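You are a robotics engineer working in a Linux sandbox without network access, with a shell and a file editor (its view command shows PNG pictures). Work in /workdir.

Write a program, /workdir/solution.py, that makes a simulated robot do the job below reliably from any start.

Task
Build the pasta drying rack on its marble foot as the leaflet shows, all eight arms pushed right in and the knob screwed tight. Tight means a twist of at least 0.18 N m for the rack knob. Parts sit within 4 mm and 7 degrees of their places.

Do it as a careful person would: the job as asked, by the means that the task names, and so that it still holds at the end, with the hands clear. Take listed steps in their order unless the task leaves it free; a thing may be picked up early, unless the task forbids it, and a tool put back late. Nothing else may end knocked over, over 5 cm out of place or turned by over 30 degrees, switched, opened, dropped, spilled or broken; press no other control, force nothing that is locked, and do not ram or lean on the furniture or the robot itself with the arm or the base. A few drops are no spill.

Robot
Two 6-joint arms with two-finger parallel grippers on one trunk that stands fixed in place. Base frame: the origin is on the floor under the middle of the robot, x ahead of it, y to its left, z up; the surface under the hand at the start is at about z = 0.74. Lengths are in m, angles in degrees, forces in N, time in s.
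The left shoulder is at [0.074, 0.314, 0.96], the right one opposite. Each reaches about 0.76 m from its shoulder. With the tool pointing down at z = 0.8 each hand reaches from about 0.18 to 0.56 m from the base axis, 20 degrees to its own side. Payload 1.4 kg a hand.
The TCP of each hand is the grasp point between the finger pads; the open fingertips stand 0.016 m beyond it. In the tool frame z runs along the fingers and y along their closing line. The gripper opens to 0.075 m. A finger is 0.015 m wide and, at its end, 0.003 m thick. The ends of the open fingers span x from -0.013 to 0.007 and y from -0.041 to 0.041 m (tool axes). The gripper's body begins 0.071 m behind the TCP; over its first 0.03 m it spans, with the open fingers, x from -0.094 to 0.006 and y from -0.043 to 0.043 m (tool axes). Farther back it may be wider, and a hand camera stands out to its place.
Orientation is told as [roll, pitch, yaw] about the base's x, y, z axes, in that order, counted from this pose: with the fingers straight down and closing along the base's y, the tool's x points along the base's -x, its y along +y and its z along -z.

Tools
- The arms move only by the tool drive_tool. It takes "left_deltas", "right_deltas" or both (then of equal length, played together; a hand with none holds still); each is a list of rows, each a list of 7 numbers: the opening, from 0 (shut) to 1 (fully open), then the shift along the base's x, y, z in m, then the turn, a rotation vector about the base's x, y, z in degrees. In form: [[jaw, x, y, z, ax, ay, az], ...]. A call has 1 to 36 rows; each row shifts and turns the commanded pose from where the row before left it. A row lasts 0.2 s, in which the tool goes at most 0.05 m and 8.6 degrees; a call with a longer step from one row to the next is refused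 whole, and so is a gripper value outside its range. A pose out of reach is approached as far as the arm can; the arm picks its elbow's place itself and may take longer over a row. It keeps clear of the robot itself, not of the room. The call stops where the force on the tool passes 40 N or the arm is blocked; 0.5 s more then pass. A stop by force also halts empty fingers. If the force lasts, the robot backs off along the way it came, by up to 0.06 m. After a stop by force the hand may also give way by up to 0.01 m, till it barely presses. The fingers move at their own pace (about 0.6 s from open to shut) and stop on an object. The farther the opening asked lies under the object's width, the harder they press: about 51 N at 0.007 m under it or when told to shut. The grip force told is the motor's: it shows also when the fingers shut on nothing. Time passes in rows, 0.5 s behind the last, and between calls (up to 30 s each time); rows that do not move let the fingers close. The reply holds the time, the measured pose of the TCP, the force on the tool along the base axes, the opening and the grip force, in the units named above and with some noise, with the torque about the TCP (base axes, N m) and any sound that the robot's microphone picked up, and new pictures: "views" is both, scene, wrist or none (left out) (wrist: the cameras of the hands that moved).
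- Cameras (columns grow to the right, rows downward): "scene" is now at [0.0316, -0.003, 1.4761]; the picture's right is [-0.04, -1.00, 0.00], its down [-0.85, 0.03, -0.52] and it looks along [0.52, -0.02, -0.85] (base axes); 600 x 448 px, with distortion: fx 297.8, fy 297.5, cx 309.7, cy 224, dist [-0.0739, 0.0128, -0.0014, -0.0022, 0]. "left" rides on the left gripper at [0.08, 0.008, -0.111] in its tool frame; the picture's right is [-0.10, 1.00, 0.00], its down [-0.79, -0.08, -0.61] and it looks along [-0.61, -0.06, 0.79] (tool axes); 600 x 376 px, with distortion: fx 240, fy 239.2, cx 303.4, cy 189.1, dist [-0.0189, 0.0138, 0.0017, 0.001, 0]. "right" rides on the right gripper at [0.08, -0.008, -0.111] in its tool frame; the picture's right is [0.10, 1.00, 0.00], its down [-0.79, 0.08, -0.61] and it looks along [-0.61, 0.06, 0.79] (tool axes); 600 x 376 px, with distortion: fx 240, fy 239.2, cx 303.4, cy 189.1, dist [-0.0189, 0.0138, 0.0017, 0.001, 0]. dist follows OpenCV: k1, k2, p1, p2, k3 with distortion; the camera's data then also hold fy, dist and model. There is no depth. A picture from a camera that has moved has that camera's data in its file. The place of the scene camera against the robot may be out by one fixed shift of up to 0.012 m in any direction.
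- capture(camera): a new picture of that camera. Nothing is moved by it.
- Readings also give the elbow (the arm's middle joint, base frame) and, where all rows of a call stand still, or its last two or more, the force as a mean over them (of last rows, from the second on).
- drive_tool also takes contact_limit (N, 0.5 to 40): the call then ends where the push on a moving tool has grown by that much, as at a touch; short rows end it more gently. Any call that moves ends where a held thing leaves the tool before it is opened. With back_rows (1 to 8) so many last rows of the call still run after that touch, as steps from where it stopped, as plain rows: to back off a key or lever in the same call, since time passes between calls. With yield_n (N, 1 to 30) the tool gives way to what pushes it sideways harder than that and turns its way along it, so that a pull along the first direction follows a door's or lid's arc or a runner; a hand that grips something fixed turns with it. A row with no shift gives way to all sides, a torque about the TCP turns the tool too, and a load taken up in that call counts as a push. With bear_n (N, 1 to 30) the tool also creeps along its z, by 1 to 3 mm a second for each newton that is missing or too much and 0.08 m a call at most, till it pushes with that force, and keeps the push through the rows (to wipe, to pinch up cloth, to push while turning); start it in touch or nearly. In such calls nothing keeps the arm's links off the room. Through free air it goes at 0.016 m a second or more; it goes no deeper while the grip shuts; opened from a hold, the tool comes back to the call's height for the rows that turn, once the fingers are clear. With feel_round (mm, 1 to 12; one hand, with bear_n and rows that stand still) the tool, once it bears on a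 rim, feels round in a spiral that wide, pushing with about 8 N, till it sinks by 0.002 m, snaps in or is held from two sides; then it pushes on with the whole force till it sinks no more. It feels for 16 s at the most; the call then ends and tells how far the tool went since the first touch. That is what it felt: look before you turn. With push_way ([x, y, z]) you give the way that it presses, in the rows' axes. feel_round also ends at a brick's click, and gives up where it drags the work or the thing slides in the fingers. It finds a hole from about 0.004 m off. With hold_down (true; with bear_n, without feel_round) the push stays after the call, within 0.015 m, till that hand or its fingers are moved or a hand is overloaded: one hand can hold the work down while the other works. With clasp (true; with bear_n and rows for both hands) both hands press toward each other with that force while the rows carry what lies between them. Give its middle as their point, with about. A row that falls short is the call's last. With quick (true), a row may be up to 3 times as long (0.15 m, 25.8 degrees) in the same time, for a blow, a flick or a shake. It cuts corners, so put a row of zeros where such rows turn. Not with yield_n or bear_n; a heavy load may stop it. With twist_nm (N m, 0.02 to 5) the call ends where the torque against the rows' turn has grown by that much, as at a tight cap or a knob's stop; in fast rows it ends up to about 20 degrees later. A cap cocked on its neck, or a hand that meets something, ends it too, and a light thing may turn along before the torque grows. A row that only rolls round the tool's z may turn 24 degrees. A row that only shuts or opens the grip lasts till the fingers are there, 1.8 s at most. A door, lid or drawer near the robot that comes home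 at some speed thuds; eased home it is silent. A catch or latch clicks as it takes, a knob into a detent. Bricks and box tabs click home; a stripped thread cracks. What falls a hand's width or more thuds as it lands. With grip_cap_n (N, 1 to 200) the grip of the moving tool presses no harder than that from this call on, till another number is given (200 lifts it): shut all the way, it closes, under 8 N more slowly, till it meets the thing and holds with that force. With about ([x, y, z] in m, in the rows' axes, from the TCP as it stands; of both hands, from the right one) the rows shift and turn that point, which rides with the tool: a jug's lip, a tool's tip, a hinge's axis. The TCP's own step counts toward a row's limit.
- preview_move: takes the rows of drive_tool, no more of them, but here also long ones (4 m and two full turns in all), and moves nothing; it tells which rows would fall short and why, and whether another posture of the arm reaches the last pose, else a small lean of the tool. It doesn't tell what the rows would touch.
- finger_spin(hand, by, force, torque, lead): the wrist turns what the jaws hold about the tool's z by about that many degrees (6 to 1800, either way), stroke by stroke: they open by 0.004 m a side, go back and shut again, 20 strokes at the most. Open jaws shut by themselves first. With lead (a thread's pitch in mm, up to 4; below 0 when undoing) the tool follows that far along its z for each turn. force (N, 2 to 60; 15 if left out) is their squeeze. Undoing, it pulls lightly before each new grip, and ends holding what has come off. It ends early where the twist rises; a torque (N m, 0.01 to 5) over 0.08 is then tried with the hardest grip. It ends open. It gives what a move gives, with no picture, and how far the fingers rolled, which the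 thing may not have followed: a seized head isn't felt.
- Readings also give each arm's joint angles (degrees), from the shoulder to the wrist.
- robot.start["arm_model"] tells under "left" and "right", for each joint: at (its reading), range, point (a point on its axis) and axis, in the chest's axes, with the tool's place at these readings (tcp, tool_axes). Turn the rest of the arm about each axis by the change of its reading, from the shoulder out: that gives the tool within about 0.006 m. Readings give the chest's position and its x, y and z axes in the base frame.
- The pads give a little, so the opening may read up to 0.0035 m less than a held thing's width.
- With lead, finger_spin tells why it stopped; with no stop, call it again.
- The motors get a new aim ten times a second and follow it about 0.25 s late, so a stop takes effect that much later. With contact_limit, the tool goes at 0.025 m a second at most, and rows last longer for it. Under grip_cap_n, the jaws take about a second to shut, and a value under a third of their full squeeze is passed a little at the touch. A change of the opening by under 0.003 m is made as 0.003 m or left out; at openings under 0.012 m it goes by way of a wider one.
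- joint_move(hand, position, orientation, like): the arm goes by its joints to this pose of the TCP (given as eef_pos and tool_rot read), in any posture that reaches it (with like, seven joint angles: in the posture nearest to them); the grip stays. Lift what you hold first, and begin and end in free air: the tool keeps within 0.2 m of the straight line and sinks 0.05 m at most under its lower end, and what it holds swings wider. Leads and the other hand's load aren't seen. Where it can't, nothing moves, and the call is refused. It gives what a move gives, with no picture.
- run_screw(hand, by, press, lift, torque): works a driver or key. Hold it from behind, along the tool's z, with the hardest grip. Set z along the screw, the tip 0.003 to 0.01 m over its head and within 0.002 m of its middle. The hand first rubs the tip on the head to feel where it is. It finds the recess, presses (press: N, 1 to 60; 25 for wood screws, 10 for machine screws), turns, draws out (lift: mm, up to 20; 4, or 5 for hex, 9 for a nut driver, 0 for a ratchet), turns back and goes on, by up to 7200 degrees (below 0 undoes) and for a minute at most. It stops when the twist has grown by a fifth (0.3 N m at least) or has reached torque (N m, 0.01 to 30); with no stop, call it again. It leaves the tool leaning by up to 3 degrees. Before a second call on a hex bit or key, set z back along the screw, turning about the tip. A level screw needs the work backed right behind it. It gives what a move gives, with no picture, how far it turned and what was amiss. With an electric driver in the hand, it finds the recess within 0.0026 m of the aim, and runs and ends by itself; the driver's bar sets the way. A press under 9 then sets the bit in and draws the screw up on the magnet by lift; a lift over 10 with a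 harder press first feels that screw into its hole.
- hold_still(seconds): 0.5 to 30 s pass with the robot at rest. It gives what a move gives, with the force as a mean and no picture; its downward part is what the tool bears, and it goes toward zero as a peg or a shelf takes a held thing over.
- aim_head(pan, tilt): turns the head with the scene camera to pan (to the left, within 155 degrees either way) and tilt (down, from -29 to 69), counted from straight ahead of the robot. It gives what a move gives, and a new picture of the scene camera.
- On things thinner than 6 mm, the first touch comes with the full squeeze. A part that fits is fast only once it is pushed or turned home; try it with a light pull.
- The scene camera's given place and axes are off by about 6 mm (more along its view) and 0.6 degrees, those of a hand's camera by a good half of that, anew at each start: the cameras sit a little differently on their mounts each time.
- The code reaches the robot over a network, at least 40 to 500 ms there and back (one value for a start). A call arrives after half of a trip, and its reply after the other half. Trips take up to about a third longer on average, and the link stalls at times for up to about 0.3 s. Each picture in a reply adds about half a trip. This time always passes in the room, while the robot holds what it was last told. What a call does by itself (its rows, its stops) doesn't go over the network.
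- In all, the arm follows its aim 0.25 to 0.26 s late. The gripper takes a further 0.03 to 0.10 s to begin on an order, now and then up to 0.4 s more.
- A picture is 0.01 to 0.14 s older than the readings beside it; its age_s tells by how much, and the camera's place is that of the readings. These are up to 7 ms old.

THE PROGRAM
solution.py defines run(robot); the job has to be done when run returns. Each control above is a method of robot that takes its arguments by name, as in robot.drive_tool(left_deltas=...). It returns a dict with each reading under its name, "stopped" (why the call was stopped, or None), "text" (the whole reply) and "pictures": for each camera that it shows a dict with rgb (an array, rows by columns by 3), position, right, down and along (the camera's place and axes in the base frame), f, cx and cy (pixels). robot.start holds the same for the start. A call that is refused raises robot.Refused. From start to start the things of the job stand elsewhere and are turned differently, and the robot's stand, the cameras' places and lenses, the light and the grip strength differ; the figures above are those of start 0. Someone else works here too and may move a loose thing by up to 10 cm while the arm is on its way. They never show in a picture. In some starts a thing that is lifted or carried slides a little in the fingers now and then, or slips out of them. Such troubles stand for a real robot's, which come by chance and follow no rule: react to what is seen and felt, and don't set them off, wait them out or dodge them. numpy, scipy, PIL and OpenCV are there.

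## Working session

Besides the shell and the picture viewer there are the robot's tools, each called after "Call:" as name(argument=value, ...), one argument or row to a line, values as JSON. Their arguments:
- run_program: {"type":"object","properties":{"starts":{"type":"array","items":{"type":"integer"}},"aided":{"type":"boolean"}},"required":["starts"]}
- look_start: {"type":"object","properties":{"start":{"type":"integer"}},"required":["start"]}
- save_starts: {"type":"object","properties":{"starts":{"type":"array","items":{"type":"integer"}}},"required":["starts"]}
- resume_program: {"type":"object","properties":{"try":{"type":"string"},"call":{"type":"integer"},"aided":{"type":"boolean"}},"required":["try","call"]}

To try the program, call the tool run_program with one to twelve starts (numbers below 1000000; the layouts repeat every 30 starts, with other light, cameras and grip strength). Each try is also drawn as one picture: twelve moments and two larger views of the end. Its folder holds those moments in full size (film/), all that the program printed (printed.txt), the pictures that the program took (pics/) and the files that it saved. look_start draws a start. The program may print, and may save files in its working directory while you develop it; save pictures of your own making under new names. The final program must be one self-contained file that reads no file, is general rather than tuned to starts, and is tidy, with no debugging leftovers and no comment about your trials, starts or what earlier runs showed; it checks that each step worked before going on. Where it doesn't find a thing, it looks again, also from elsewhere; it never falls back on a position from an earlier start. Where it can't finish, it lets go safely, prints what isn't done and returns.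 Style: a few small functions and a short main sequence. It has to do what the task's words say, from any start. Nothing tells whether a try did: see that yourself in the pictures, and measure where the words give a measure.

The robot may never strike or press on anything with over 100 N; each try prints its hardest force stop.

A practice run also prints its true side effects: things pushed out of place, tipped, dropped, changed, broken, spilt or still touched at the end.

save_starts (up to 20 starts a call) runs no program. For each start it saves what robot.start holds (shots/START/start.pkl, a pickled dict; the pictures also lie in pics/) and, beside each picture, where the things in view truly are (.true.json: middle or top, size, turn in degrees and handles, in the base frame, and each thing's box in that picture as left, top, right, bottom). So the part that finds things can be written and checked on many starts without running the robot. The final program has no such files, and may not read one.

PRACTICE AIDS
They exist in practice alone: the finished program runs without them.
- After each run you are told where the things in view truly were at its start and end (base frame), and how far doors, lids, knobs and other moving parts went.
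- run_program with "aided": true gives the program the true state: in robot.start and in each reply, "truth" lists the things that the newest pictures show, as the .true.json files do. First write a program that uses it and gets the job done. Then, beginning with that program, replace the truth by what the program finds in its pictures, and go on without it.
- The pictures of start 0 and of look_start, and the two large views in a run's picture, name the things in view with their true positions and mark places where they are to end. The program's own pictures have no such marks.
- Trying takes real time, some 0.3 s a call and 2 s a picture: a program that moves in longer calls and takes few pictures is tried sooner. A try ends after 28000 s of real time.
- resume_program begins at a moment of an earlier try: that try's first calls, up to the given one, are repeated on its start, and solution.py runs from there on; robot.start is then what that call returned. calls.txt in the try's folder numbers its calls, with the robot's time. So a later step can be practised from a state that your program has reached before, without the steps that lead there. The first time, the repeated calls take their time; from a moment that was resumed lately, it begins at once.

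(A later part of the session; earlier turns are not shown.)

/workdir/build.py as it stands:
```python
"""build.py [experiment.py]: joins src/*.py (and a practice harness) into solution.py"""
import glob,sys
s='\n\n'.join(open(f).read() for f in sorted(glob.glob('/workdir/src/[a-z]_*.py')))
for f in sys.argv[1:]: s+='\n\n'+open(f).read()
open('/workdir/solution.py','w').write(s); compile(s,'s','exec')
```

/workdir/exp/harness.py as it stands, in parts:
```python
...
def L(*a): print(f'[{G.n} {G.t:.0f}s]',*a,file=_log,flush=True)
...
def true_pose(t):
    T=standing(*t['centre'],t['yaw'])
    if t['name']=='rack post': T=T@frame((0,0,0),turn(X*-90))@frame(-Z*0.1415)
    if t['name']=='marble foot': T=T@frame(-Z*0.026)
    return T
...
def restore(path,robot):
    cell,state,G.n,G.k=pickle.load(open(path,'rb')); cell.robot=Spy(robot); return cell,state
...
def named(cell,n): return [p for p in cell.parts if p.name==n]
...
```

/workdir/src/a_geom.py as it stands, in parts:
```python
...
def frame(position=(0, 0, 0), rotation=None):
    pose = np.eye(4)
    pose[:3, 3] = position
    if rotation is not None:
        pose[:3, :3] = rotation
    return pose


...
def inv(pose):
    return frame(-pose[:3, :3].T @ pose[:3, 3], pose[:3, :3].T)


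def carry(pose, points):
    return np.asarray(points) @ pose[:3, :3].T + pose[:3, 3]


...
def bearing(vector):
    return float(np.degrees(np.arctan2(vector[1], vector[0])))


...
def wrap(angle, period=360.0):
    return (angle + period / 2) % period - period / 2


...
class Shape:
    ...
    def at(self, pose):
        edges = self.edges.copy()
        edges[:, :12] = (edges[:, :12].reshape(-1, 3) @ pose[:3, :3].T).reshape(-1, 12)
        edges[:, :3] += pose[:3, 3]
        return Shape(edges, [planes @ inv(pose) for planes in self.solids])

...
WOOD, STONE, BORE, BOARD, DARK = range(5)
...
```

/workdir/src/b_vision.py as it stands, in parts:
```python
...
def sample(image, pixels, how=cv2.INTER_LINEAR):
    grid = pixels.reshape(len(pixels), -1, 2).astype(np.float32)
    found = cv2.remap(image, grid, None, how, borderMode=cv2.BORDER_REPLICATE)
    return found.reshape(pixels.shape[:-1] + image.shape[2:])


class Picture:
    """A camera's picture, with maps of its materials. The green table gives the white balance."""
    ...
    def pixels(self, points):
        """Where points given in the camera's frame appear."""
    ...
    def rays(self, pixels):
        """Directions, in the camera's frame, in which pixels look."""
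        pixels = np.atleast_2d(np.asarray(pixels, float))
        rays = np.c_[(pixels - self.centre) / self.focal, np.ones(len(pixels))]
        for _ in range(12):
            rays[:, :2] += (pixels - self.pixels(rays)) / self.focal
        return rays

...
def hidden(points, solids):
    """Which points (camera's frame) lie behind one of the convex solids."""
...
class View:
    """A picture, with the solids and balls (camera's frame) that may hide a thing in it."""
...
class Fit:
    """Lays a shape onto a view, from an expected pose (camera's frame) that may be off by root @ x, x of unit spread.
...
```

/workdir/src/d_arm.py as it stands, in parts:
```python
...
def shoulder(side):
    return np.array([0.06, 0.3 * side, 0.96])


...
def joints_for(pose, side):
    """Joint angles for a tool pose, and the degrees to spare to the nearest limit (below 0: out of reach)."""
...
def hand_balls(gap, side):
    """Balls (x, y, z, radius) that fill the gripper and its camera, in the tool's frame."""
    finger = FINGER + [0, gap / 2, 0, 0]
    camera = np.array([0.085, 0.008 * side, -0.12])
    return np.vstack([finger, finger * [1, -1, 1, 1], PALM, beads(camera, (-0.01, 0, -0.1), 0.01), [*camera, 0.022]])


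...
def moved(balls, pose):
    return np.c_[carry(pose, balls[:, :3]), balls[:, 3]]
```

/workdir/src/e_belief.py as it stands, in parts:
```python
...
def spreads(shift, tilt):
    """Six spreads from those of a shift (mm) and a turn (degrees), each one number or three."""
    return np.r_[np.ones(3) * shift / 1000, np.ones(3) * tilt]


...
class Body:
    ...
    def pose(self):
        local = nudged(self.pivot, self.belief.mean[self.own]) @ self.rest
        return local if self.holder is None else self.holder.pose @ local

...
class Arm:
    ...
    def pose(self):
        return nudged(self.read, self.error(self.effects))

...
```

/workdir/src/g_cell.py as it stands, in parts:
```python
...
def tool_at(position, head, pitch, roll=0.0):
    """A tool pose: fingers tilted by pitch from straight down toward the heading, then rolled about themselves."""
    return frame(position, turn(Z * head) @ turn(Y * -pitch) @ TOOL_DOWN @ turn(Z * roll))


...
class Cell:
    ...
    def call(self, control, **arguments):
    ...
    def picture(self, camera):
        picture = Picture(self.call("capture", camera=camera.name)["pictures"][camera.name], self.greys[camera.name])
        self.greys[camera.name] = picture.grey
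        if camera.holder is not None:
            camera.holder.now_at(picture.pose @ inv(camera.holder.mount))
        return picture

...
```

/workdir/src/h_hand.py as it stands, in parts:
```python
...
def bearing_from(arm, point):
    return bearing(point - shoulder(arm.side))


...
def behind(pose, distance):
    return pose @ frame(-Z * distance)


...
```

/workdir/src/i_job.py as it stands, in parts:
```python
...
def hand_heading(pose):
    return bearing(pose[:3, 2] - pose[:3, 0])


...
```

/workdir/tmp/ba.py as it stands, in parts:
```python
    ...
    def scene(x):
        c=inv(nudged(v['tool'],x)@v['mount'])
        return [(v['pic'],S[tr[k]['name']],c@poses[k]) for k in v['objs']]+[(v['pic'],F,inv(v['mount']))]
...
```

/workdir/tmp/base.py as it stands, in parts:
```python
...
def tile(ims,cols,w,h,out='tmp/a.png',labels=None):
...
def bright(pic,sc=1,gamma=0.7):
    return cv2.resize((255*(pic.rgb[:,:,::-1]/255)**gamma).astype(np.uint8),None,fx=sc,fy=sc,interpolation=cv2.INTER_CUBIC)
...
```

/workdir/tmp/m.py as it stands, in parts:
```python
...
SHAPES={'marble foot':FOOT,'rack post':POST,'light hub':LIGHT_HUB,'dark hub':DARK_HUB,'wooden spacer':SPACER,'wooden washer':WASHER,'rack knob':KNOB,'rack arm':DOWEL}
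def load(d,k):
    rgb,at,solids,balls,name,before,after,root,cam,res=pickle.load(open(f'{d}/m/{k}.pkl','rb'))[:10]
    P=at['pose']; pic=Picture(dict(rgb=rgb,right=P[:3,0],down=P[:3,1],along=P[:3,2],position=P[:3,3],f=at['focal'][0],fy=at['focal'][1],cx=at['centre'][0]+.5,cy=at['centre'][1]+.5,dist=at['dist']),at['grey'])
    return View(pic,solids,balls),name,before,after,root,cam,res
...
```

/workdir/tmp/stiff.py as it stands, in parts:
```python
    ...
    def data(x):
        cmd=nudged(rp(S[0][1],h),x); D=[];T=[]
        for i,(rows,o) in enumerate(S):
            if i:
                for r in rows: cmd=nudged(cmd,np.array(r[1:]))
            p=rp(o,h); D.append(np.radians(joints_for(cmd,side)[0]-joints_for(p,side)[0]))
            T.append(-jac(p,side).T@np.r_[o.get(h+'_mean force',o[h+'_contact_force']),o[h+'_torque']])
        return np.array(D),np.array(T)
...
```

```bash
cd /workdir && grep -E "stroke|height|\[\(-70" runs/027_start146/log.txt | cut -c1-190 | awk 'NR<8 || NR>30'; grep twist runs/027_start146/log.txt | sed -E 's/.*F\[/F[/' | cut -c1-200
```

```text
[538 0s] [(-70, -23), (-60, 2), (-50, 20), (-40, 31), (-30, 39), (-20, 45), (-10, 47), (0, 48), (10, 47), (20, 44), (30, 39), (40, 30), (50, 18), (60, -1), (70, -26)]
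[539 0s] height (0.1 0.0 292.6)
[543 988s] stroke 0 None [('knob', [0.493, -0.094, 1.057], 172.0, 0), ('post', [0.493, -0.094, 0.907], 156.0, 0), ('foot', [0.493, -0.094, 0.766], 158.0, 0)]
[545 991s] height (0.1 0.0 292.4)
[549 1001s] stroke 1 None [('knob', [0.494, -0.095, 1.056], 69.0, 0), ('post', [0.494, -0.095, 0.907], 156.0, 0), ('foot', [0.493, -0.094, 0.766], 158.0, 0)]
[551 1003s] height (0.1 0.0 292.0)
[555 1015s] stroke 2 None [('knob', [0.493, -0.095, 1.056], -35.0, 0), ('post', [0.493, -0.095, 0.907], 156.0, 0), ('foot', [0.493, -0.094, 0.766], 158.0, 0)]
[627 1188s] stroke 14 None [('knob', [0.494, -0.095, 1.052], 171.0, 0), ('post', [0.493, -0.095, 0.907], 156.0, 0), ('foot', [0.493, -0.094, 0.766], 158.0, 0)]
[629 1189s] height (0.1 -0.0 289.1)
[633 1202s] stroke 15 None [('knob', [0.493, -0.096, 1.051], 68.0, 0), ('post', [0.493, -0.095, 0.907], 156.0, 0), ('foot', [0.493, -0.094, 0.766], 158.0, 0)]
[635 1203s] height (0.1 -0.0 289.3)
[639 1216s] stroke 16 None [('knob', [0.493, -0.094, 1.051], -35.0, 0), ('post', [0.493, -0.094, 0.907], 156.0, 0), ('foot', [0.493, -0.094, 0.766], 158.0, 0)]
[641 1219s] height (0.1 -0.0 289.7)
[645 1232s] stroke 17 None [('knob', [0.494, -0.096, 1.051], -138.0, 0), ('post', [0.494, -0.095, 0.907], 156.0, 0), ('foot', [0.493, -0.094, 0.766], 158.0, 0)]
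[647 1233s] height (0.1 -0.0 289.8)
[651 1246s] stroke 18 None [('knob', [0.493, -0.095, 1.05], 119.0, 0), ('post', [0.493, -0.094, 0.907], 156.0, 0), ('foot', [0.493, -0.094, 0.766], 158.0, 0)]
[653 1248s] height (0.1 -0.0 289.8)
[657 1260s] stroke 19 stopped in row 14 (right hand): the torque grew by the amount asked; the commanded pose is now the measured one [('knob', [0.493, -0.093, 1.05], 45.0, 0), ('post', [0.4
F[-4.46, -4.86, -0.36] T[0.05, -0.16, 0.07] gap 0.033  {'twist_nm': 0.2}  
F[-4.98, -4.73, -0.04] T[0.04, -0.01, 0.0] gap 0.0329  {'twist_nm': 0.2}  
F[0.05, -1.01, -0.36] T[0.02, -0.06, 0.04] gap 0.0329  {'twist_nm': 0.2}  
F[-3.48, -3.7, 0.09] T[-0.02, -0.03, 0.05] gap 0.0329  {'twist_nm': 0.2}  
F[-3.2, -3.64, -0.06] T[0.01, -0.14, 0.04] gap 0.0329  {'twist_nm': 0.2}  
F[-3.44, -4.19, 0.12] T[-0.08, -0.1, 0.06] gap 0.0329  {'twist_nm': 0.2}  
F[-1.09, -1.69, 0.08] T[0.01, -0.12, 0.06] gap 0.0329  {'twist_nm': 0.2}  
F[-4.01, -3.87, 0.17] T[-0.07, -0.04, 0.05] gap 0.0329  {'twist_nm': 0.2}  
F[-0.42, -1.35, 0.05] T[0.12, -0.09, 0.04] gap 0.033  {'twist_nm': 0.2}  
F[-2.28, -2.14, 0.88] T[-0.03, -0.14, 0.04] gap 0.0329  {'twist_nm': 0.2}  
F[1.13, 0.06, 2.55] T[0.07, 0.07, 0.07] gap 0.0329  {'twist_nm': 0.2}  
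F[-4.2, -4.38, 0.12] T[-0.05, -0.14, 0.02] gap 0.0328  {'twist_nm': 0.2}  
F[-5.13, -5.11, -0.1] T[-0.02, -0.09, 0.1] gap 0.0329  {'twist_nm': 0.2}  
F[-4.11, -4.58, -0.09] T[-0.05, -0.09, 0.03] gap 0.0328  {'twist_nm': 0.2}  
F[-4.11, -4.02, -0.01] T[-0.02, -0.07, 0.05] gap 0.0329  {'twist_nm': 0.2}  
F[-3.66, -4.3, -0.21] T[-0.07, -0.08, 0.04] gap 0.0328  {'twist_nm': 0.2}  
F[-4.84, -5.19, -0.35] T[0.03, -0.21, 0.03] gap 0.0329  {'twist_nm': 0.2}  
F[-4.04, -3.92, 0.25] T[-0.04, -0.05, 0.05] gap 0.0329  {'twist_nm': 0.2}  
F[-3.91, -4.4, 0.01] T[0.04, -0.07, 0.06] gap 0.0328  {'twist_nm': 0.2}  
F[3.4, 2.6, 2.5] T[0.0, 0.11, 0.0] gap 0.0328  {'twist_nm': 0.2} stopped in row 14 (right hand): the torque grew by the amount asked; the commanded pose is now the measured one 
```

```bash
cd /workdir && grep "checkpoint s19" runs/027_start146/log.txt; cat > exp/e15.py <<'E'
LIMIT=1200
def rep(cell,tag):
    cell.picture(cell.head); T={t['name']:t for t in G.truth}
    L(tag,[(n[-4:],T[n]['centre'][2],T[n]['yaw']) for n in('rack knob','dark hub','rack post','marble foot') if n in T])
def main(robot):
    cell,(site,)=restore('/workdir/runs/027_start146/cp_s19.pkl',robot)
    post,knob=(named(cell,n)[0] for n in('rack post','rack knob')); arm=cell.right; eye=cell.left.camera
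    b=bearing_from(arm,post.position)
    grip=lambda h: behind(tool_at(knob.position-Z*0.001,h,48),0.004)
    cmd=0
    def step(a):
        nonlocal cmd
        n=int(np.ceil(abs(a)/6)); c=(knob.position-arm.pose[:3,3]).tolist()
        o=cell.call('drive_tool',right_deltas=[[0,0,0,0,0,0,a/n]]*n+[[0,0,0,0,0,0,0]]*4,about=c); cmd+=a
        rep(cell,'cmd %d read %.1f T %s %s'%(cmd,hand_heading(arm.pose)-b-52,o.get('right_mean torque',o['right_torque']),[l for l in o['text'].split('\n') if 'ound' in l]))
        return o
    o=step(-45); L(list(o.keys()))
    for k in range(20): step(-3)
E
python3 build.py exp/harness.py exp/e15.py
```

```text
[655 1255s] === checkpoint s19 call 655
```

Call:
resume_program(
  try="027_start146",
  call=655,
  aided=true,
)

```text
start 146: the program ran to its end; ended at 1305 s after 42 calls; force stops 0; side effects: pasta knob is still touched; picture: runs/028_start146/film.png
truly, at the start (base frame, m): marble foot middle [0.551, -0.082, 0.766], turned -103.0 degrees; rack post middle [0.452, -0.373, 0.772], turned -93.0 degrees; light hub middle [0.582, -0.46, 0.763], turned -93.0 degrees; rack arm middle [0.326, 0.23, 0.764], turned -90.0 degrees; rack arm middle [0.362, 0.23, 0.764], turned -90.0 degrees; rack arm middle [0.402, 0.23, 0.764], turned -90.0 degrees; rack arm middle [0.44, 0.23, 0.764], turned -90.0 degrees; dark hub middle [0.479, -0.519, 0.763], turned -93.0 degrees; rack arm middle [0.478, 0.23, 0.764], turned -90.0 degrees; rack arm middle [0.516, 0.23, 0.764], turned -90.0 degrees; rack arm middle [0.554, 0.231, 0.764], turned -90.0 degrees; rack arm middle [0.592, 0.231, 0.764], turned -90.0 degrees; wooden spacer middle [0.307, -0.292, 0.76], turned 154.0 degrees; wooden washer middle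 [0.405, -0.505, 0.76], turned 87.0 degrees; rack knob middle [0.345, -0.42, 0.763], turned -112.0 degrees; arm board middle [0.458, 0.23, 0.751], turned -90.0 degrees
truly, at the end (base frame, m): marble foot middle [0.49, -0.095, 0.766], turned 156.0 degrees; rack post middle [0.487, -0.094, 0.907], turned 154.0 degrees; light hub middle [0.486, -0.093, 0.942], turned -117.0 degrees; rack arm middle [0.567, -0.139, 0.941], turned 150.0 degrees; rack arm middle [0.444, -0.176, 0.938], turned 63.0 degrees; rack arm middle [0.402, -0.054, 0.936], turned -25.0 degrees; rack arm middle [0.526, -0.01, 0.94], turned -115.0 degrees; dark hub middle [0.484, -0.093, 1.012], turned 152.0 degrees; rack arm middle [0.572, -0.063, 1.011], turned -161.0 degrees; rack arm middle [0.511, -0.184, 1.01], turned 106.0 degrees; rack arm middle [0.397, -0.123, 1.007], turned 19.0 degrees; rack arm middle [0.454, -0.006, 1.008], turned -70.0 degrees; wooden spacer middle [0.485, -0.094, 0.977], turned 60.0 degrees; wooden washer middle [0.483, -0.093, 1.031], turned 121.0 degrees; rack knob middle [0.483, -0.093, 1.05], turned 18.0 degrees; arm board middle [0.46, 0.23, 0.751], turned -90.0 degrees
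```

```bash
cd /workdir && grep -E "cmd|\['" runs/028_start146/log.txt | cut -c1-220 | sed -E "s/\('//g; s/', / /g"; grep -E " R [0-9]+r" runs/028_start146/log.txt | sed -E 's/.*-> //' | cut -c1-80 | tail -n 12
```

```text
[657 1258s] cmd -45 read -44.6 T [-0.21, 0.07, 0.11] [] [knob 1.05, 75.0),  hub 1.012, 157.0), post 0.907, 157.0), foot 0.766, 158.0)]
[657 1258s] ['stopped 'text 'time 'left_eef_pos 'left_tool_rot 'left_contact_force 'left_mean force 'left_torque 'left_finger_gap 'left_finger_force 'left_joint angles 'left_elbow 'right_eef_pos',
[659 1260s] cmd -48 read -47.8 T [-0.09, -0.09, 0.08] [] [knob 1.05, 71.0),  hub 1.012, 157.0), post 0.907, 157.0), foot 0.766, 158.0)]
[661 1263s] cmd -51 read -50.8 T [-0.1, -0.17, 0.08] [] [knob 1.05, 69.0),  hub 1.012, 157.0), post 0.907, 157.0), foot 0.766, 158.0)]
[663 1265s] cmd -54 read -53.8 T [-0.12, -0.06, 0.15] [] [knob 1.05, 65.0),  hub 1.012, 156.0), post 0.907, 157.0), foot 0.766, 158.0)]
[665 1267s] cmd -57 read -56.6 T [-0.07, -0.16, 0.11] [] [knob 1.05, 63.0),  hub 1.012, 156.0), post 0.907, 157.0), foot 0.766, 158.0)]
[667 1270s] cmd -60 read -59.8 T [-0.13, -0.21, 0.12] [] [knob 1.05, 59.0),  hub 1.012, 156.0), post 0.907, 157.0), foot 0.766, 158.0)]
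[669 1272s] cmd -63 read -62.7 T [-0.12, -0.16, 0.15] [] [knob 1.05, 57.0),  hub 1.012, 156.0), post 0.907, 157.0), foot 0.766, 158.0)]
[671 1274s] cmd -66 read -65.3 T [-0.14, -0.21, 0.16] [] [knob 1.05, 54.0),  hub 1.012, 156.0), post 0.907, 157.0), foot 0.766, 158.0)]
[673 1277s] cmd -69 read -68.2 T [-0.24, -0.12, 0.2] [] [knob 1.05, 51.0),  hub 1.012, 156.0), post 0.907, 157.0), foot 0.766, 158.0)]
[675 1279s] cmd -72 read -70.9 T [-0.28, 0.0, 0.23] [] [knob 1.05, 49.0),  hub 1.012, 156.0), post 0.907, 157.0), foot 0.766, 158.0)]
[677 1281s] cmd -75 read -74.0 T [-0.21, -0.12, 0.24] [] [knob 1.05, 46.0),  hub 1.012, 156.0), post 0.907, 157.0), foot 0.766, 158.0)]
[679 1284s] cmd -78 read -76.9 T [-0.23, -0.08, 0.29] [] [knob 1.05, 43.0),  hub 1.012, 156.0), post 0.907, 157.0), foot 0.766, 158.0)]
[681 1286s] cmd -81 read -79.6 T [-0.26, -0.14, 0.31] [] [knob 1.05, 40.0),  hub 1.012, 156.0), post 0.907, 157.0), foot 0.766, 158.0)]
[683 1288s] cmd -84 read -82.2 T [-0.27, -0.05, 0.35] [] [knob 1.05, 37.0),  hub 1.012, 156.0), post 0.907, 157.0), foot 0.766, 158.0)]
[685 1291s] cmd -87 read -85.3 T [-0.23, -0.04, 0.4] [] [knob 1.05, 34.0),  hub 1.012, 155.0), post 0.907, 157.0), foot 0.766, 158.0)]
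[687 1293s] cmd -90 read -88.2 T [-0.25, -0.07, 0.44] [] [knob 1.05, 31.0),  hub 1.012, 155.0), post 0.907, 157.0), foot 0.766, 158.0)]
[689 1295s] cmd -93 read -90.7 T [-0.24, -0.03, 0.48] [] [knob 1.05, 29.0),  hub 1.012, 155.0), post 0.907, 156.0), foot 0.766, 158.0)]
[691 1298s] cmd -96 read -93.8 T [-0.3, 0.01, 0.54] [] [knob 1.05, 26.0),  hub 1.012, 155.0), post 0.907, 156.0), foot 0.766, 158.0)]
[693 1300s] cmd -99 read -96.5 T [-0.26, 0.03, 0.57] [] [knob 1.05, 23.0),  hub 1.012, 155.0), post 0.907, 156.0), foot 0.766, 158.0)]
[695 1302s] cmd -102 read -99.6 T [-0.24, 0.07, 0.56] [] [knob 1.05, 20.0),  hub 1.012, 154.0), post 0.907, 155.0), foot 0.766, 157.0)]
[697 1304s] cmd -105 read -102.5 T [-0.29, 0.05, 0.57] [] [knob 1.05, 18.0),  hub 1.012, 152.0), post 0.907, 154.0), foot 0.766, 156.0)]
(486.3 -103.0 1048.4) F[-0.61, -1.95, 0.08] T[-0.28, 0.0, 0.23] gap 0.0329  {'ab
(485.8 -102.2 1048.9) F[-2.08, -3.52, -0.26] T[-0.21, -0.12, 0.24] gap 0.0329  {
(485.3 -101.5 1048.9) F[-3.7, -4.17, -0.45] T[-0.23, -0.08, 0.29] gap 0.0329  {'
(485.4 -101.4 1049.1) F[-2.57, -4.06, -0.44] T[-0.26, -0.14, 0.31] gap 0.0329  {
(484.7 -100.9 1049.2) F[-2.97, -4.4, -0.09] T[-0.27, -0.05, 0.35] gap 0.0329  {'
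(484.7 -100.2 1049.5) F[-2.32, -4.64, -0.2] T[-0.23, -0.04, 0.4] gap 0.0329  {'a
(485.0 -99.3 1049.6) F[-3.12, -5.44, -0.2] T[-0.25, -0.07, 0.44] gap 0.0329  {'a
(484.8 -99.2 1049.8) F[-1.39, -4.82, -0.12] T[-0.24, -0.03, 0.48] gap 0.0329  {'
(484.9 -98.8 1050.0) F[-2.22, -5.45, -0.33] T[-0.3, 0.01, 0.54] gap 0.0329  {'ab
(484.6 -98.1 1050.4) F[-1.81, -5.68, -0.25] T[-0.26, 0.03, 0.57] gap 0.0329  {'a
(484.4 -97.7 1050.5) F[-2.49, -6.12, -0.04] T[-0.24, 0.07, 0.56] gap 0.0329  {'a
(484.4 -97.6 1050.8) F[-2.12, -5.98, -0.17] T[-0.29, 0.05, 0.57] gap 0.0329  {'a
```

```bash
cd /workdir && cat > tmp/q.py <<'E'
exec(open('/workdir/tmp/base.py').read())
H=[]
for s in range(30):
    T=json.load(open(glob.glob(f'shots/{s}/pics/*scene.true.json')[0]))
    T=T if isinstance(T,list) else T['things']
    for t in T:
        if t['name']=='light hub': H.append((np.hypot(t['centre'][0]-0.06,t['centre'][1]+0.3),s,t['centre'],t['yaw'],t['tilt']))
H.sort(reverse=True)
for d,s,c,yaw,tilt in H[:8]:
    c=np.array(c); b=bearing(c-shoulder(-1)); out=[]
    for head in (b,b+wrap(yaw-b,45)):
        best=[]
        for pitch in(48,53,56,59,62):
            r=[]
            for up in np.arange(0.005,0.022,0.002):
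                for back in(0.006,0.012):
                    p=tool_at(c+Z*up,head,pitch)@frame(-Z*back); B=moved(hand_balls(0.075,-1),p)
                    if (B[:,2]-B[:,3]).min()>0.742: r.append((joints_for(p,-1)[1],up,back))
            best.append('%d:%.0f(%.0f)'%(pitch,max(r)[0],1000*min(x[1] for x in r)) if r else '-')
        out.append(' '.join(best))
    print(s,'d %.3f'%d,c.round(3),'off %.0f'%wrap(yaw-b,45),' | '.join(out))
print([round(h[0],2) for h in H])
E
python3 tmp/q.py
```

```text
19 d 0.719 [ 0.78 -0.37  0.76] off -3 48:-31(5) 53:-14(5) 56:-5(7) 59:4(15) - | 48:-31(5) 53:-14(5) 56:-5(7) 59:4(15) -
28 d 0.714 [ 0.77 -0.32  0.76] off -7 48:-26(5) 53:-9(5) 56:0(7) 59:9(15) - | 48:-28(5) 53:-11(5) 56:-1(7) 59:8(15) -
9 d 0.696 [ 0.75 -0.36  0.76] off 15 48:-8(5) 53:9(5) 56:18(7) 59:27(15) - | 48:-13(5) 53:3(5) 56:13(7) 59:21(15) -
11 d 0.696 [ 0.75 -0.36  0.76] off 14 48:-8(5) 53:9(5) 56:19(7) 59:28(15) - | 48:-12(5) 53:4(5) 56:14(7) 59:22(15) -
4 d 0.694 [ 0.75 -0.28  0.76] off 9 48:-6(5) 53:11(5) 56:20(7) 59:29(15) - | 48:-8(5) 53:9(5) 56:18(7) 59:27(15) -
18 d 0.693 [ 0.75 -0.28  0.76] off -4 48:-5(5) 53:12(5) 56:21(7) 59:30(15) - | 48:-5(5) 53:11(5) 56:21(7) 59:30(15) -
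3 d 0.692 [ 0.75 -0.36  0.76] off -1 48:-4(5) 53:13(5) 56:23(7) 59:31(15) - | 48:-4(5) 53:13(5) 56:23(7) 59:31(15) -
23 d 0.683 [ 0.73 -0.19  0.76] off -2 48:5(5) 53:22(5) 56:31(7) 59:40(15) - | 48:5(5) 53:22(5) 56:31(7) 59:40(15) -
[np.float64(0.72), np.float64(0.71), np.float64(0.7), np.float64(0.7), np.float64(0.69), np.float64(0.69), np.float64(0.69), np.float64(0.68), np.float64(0.68), np.float64(0.68), np.float64(0.65), np.float64(0.65), np.float64(0.64), np.float64(0.63), np.float64(0.63), np.float64(0.62), np.float64(0.62), np.float64(0.62), np.float64(0.62), np.float64(0.62), np.float64(0.6), np.float64(0.59), np.float64(0.57), np.float64(0.57), np.float64(0.56), np.float64(0.55), np.float64(0.55), np.float64(0.53), np.float64(0.53), np.float64(0.53)]
```

```bash
cd /workdir && cat > tmp/data.py <<'E'
exec(open('/workdir/tmp/base.py').read())
def scenes():
    out={}
    for d in sorted(glob.glob('runs/009_start*')):
        o=pickle.load(open(d+'/log.pkl','rb'))[-1]
        o=[x for x in (o if isinstance(o,(tuple,list)) else [o]) if isinstance(x,dict) and 'pictures' in x][0]
        out[int(d.split('start')[1])]=(o['pictures']['scene'],o['truth'],None)
    for f in sorted(glob.glob('runs/*/scene.pkl')): out[int(f.split('start')[1].split('/')[0])]=pickle.load(open(f,'rb'))
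    return out
E
cat > tmp/q.py <<'E'
exec(open('/workdir/tmp/data.py').read())
S=scenes(); print(sorted(S))
ims=[]
for s in list(S)[::5]:
    pic=Picture(S[s][0]); g=np.stack(np.meshgrid(np.arange(0.95,0.15,-0.002),np.arange(0.7,-0.75,-0.002),[0.765],indexing='ij'),-1)[:,:,0]
    px=pic.pixels(carry(inv(pic.pose),g))
    ims.append(sample(bright(pic),px)); ims.append((255*np.dstack([sample(pic.materials[DARK],px),sample(pic.table,px)*0.5,sample(pic.wood,px)])).astype(np.uint8))
tile(ims[:8],2,725,400)
print([(t['name'],t['size']) for t in S[s][1] if 'board' in t['name'] or 'leaf' in t['name']])
E
python3 tmp/q.py
```

```text
[120, 121, 122, 123, 124, 125, 126, 127, 128, 129, 130, 131, 132, 133, 134, 135, 136, 137, 138, 139, 140, 141, 142, 143, 144, 145, 146, 147, 148, 149]
[('hub board', [0.22, 0.32, 0.026])]
```

View /workdir/tmp/a.png

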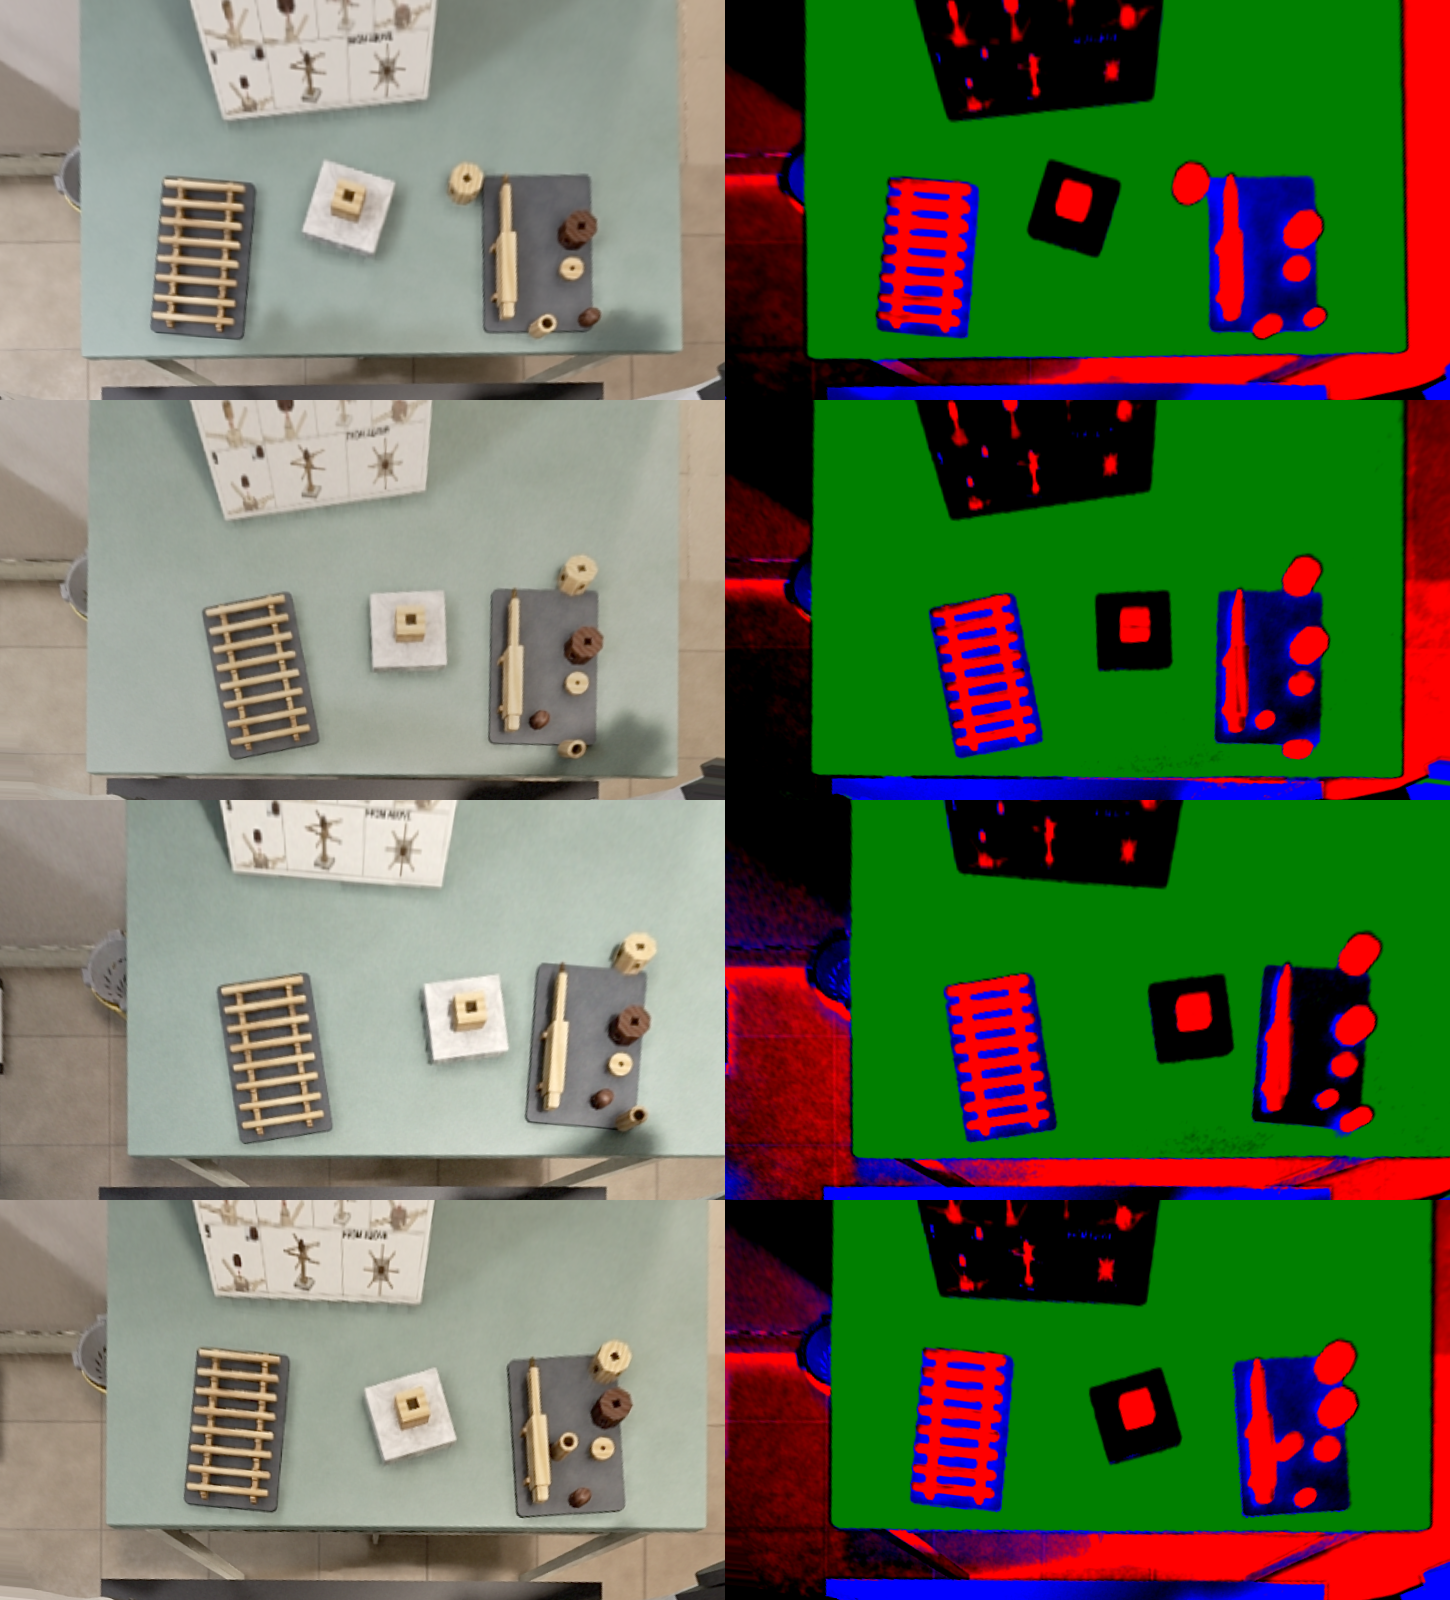

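```bash
cd /workdir && cat > tmp/q.py <<'E'
exec(open('/workdir/tmp/data.py').read())
exec(open('/workdir/tmp/m.py').read().split("if __name__")[0].split('\n',2)[2])
import collections
def sil(pic,shape,pose):
    sh=shape.at(pose); px=pic.pixels(sh.edges[:,:3]); lo=np.maximum(px.min(0),0).astype(int); hi=np.minimum(px.max(0),pic.size-1).astype(int)
    g=np.stack(np.meshgrid(np.arange(lo[0],hi[0]+1),np.arange(lo[1],hi[1]+1)),-1).reshape(-1,2)
    return g[hidden(pic.rays(g)*5,sh.solids)] if len(g) else g
R=collections.defaultdict(list)
def add(tag,pic,name,pose):
    g=sil(pic,SHAPES[name],pose)
    if len(g)<20: return
    v=lambda m:m[g[:,1],g[:,0]]; w=v(pic.wood)>0.5
    if w.sum()<10: return
    R[tag,name].append([np.mean(v(pic.wood)),np.median(v(pic.red)[w]),np.median(v(pic.yellow)[w]),np.median((v(pic.red)/(v(pic.red)+v(pic.yellow)))[w]),np.median(v(pic.light)[w]),np.median(v(pic.light)[w])/np.median(pic.light[pic.table>0.9])])
for s,(d,T,g) in scenes().items():
    pic=Picture(d)
    for t in T:
        if t['name'] in SHAPES and t['name']!='marble foot':
            f=Fit(View(pic),SHAPES[t['name']],inv(pic.pose)@true_pose(t),np.diag(spreads(8,2))); add('scene',pic,t['name'],f.pose)
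for d in sorted(glob.glob('runs/01[0-4]*'))+['runs/023_start146','runs/025_start146']:
    for f in glob.glob(d+'/m/*.pkl')[::2]:
        try: v,name,before,after,root,cam,res=load(d,int(f.split('/')[-1][:-4]))
        except Exception: continue
        if res and cam!='scene' and name!='marble foot' and (v.picture.pose@after)[2,3]<0.79 and (name!='rack post' or abs((v.picture.pose@after)[2,2])<0.3): add('hand',v.picture,name,after)
for k in sorted(R): a=np.array(R[k]); print(k,len(a),' | '.join('%.2f %.2f %.2f'%tuple(np.percentile(a[:,i],[0,50,100])) for i in range(6)))
E
python3 tmp/q.py 2>&1 | grep -v Warn
```

```text
('hand', 'dark hub') 3 0.77 0.92 0.93 | 0.28 0.30 0.38 | 0.14 0.18 0.22 | 0.55 0.64 0.64 | 11.33 20.00 20.33 | 0.07 0.11 0.13
('hand', 'light hub') 4 0.98 0.99 0.99 | 0.20 0.20 0.22 | 0.37 0.37 0.39 | 0.34 0.35 0.36 | 43.33 66.17 77.67 | 0.31 0.45 0.55
('hand', 'rack arm') 12 0.74 0.99 1.00 | 0.06 0.12 0.15 | 0.27 0.31 0.33 | 0.17 0.28 0.33 | 118.33 149.00 186.33 | 0.87 1.05 1.16
('hand', 'rack knob') 5 0.79 0.93 0.96 | 0.35 0.36 0.40 | 0.15 0.20 0.20 | 0.63 0.65 0.70 | 12.00 15.33 21.00 | 0.07 0.09 0.16
('hand', 'rack post') 15 0.41 0.93 1.00 | 0.05 0.08 0.21 | 0.22 0.26 0.37 | 0.17 0.25 0.36 | 81.33 176.00 208.67 | 0.54 1.16 1.29
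('hand', 'wooden spacer') 3 0.96 0.97 0.99 | 0.19 0.24 0.29 | 0.43 0.46 0.46 | 0.31 0.34 0.38 | 23.00 32.33 35.67 | 0.17 0.24 0.25
('hand', 'wooden washer') 4 0.96 0.98 1.00 | 0.08 0.20 0.24 | 0.28 0.32 0.37 | 0.23 0.36 0.42 | 62.00 76.67 180.33 | 0.40 0.49 1.09
('scene', 'dark hub') 30 0.90 0.95 0.98 | 0.33 0.38 0.42 | 0.17 0.23 0.26 | 0.58 0.62 0.65 | 33.67 56.08 91.17 | 0.34 0.39 0.53
('scene', 'light hub') 30 0.47 0.97 1.00 | 0.06 0.11 0.16 | 0.22 0.28 0.34 | 0.19 0.29 0.33 | 104.33 160.58 204.00 | 0.56 1.16 1.32
('scene', 'rack arm') 240 0.68 0.99 1.00 | 0.06 0.12 0.19 | 0.20 0.25 0.30 | 0.21 0.33 0.40 | 72.00 155.42 200.00 | 0.39 1.10 1.37
('scene', 'rack knob') 30 0.81 0.92 0.97 | 0.29 0.35 0.39 | 0.17 0.21 0.26 | 0.54 0.62 0.67 | 29.67 45.42 69.33 | 0.26 0.33 0.41
('scene', 'rack post') 30 0.61 0.97 1.00 | 0.05 0.10 0.14 | 0.22 0.26 0.30 | 0.18 0.29 0.33 | 98.33 171.67 210.67 | 0.53 1.25 1.37
('scene', 'wooden spacer') 30 0.70 0.96 1.00 | 0.10 0.16 0.25 | 0.28 0.31 0.34 | 0.25 0.35 0.40 | 47.83 77.67 111.83 | 0.31 0.56 0.78
('scene', 'wooden washer') 30 0.26 0.99 1.00 | 0.05 0.11 0.16 | 0.22 0.27 0.29 | 0.17 0.30 0.35 | 111.67 170.17 211.00 | 0.60 1.23 1.32
```

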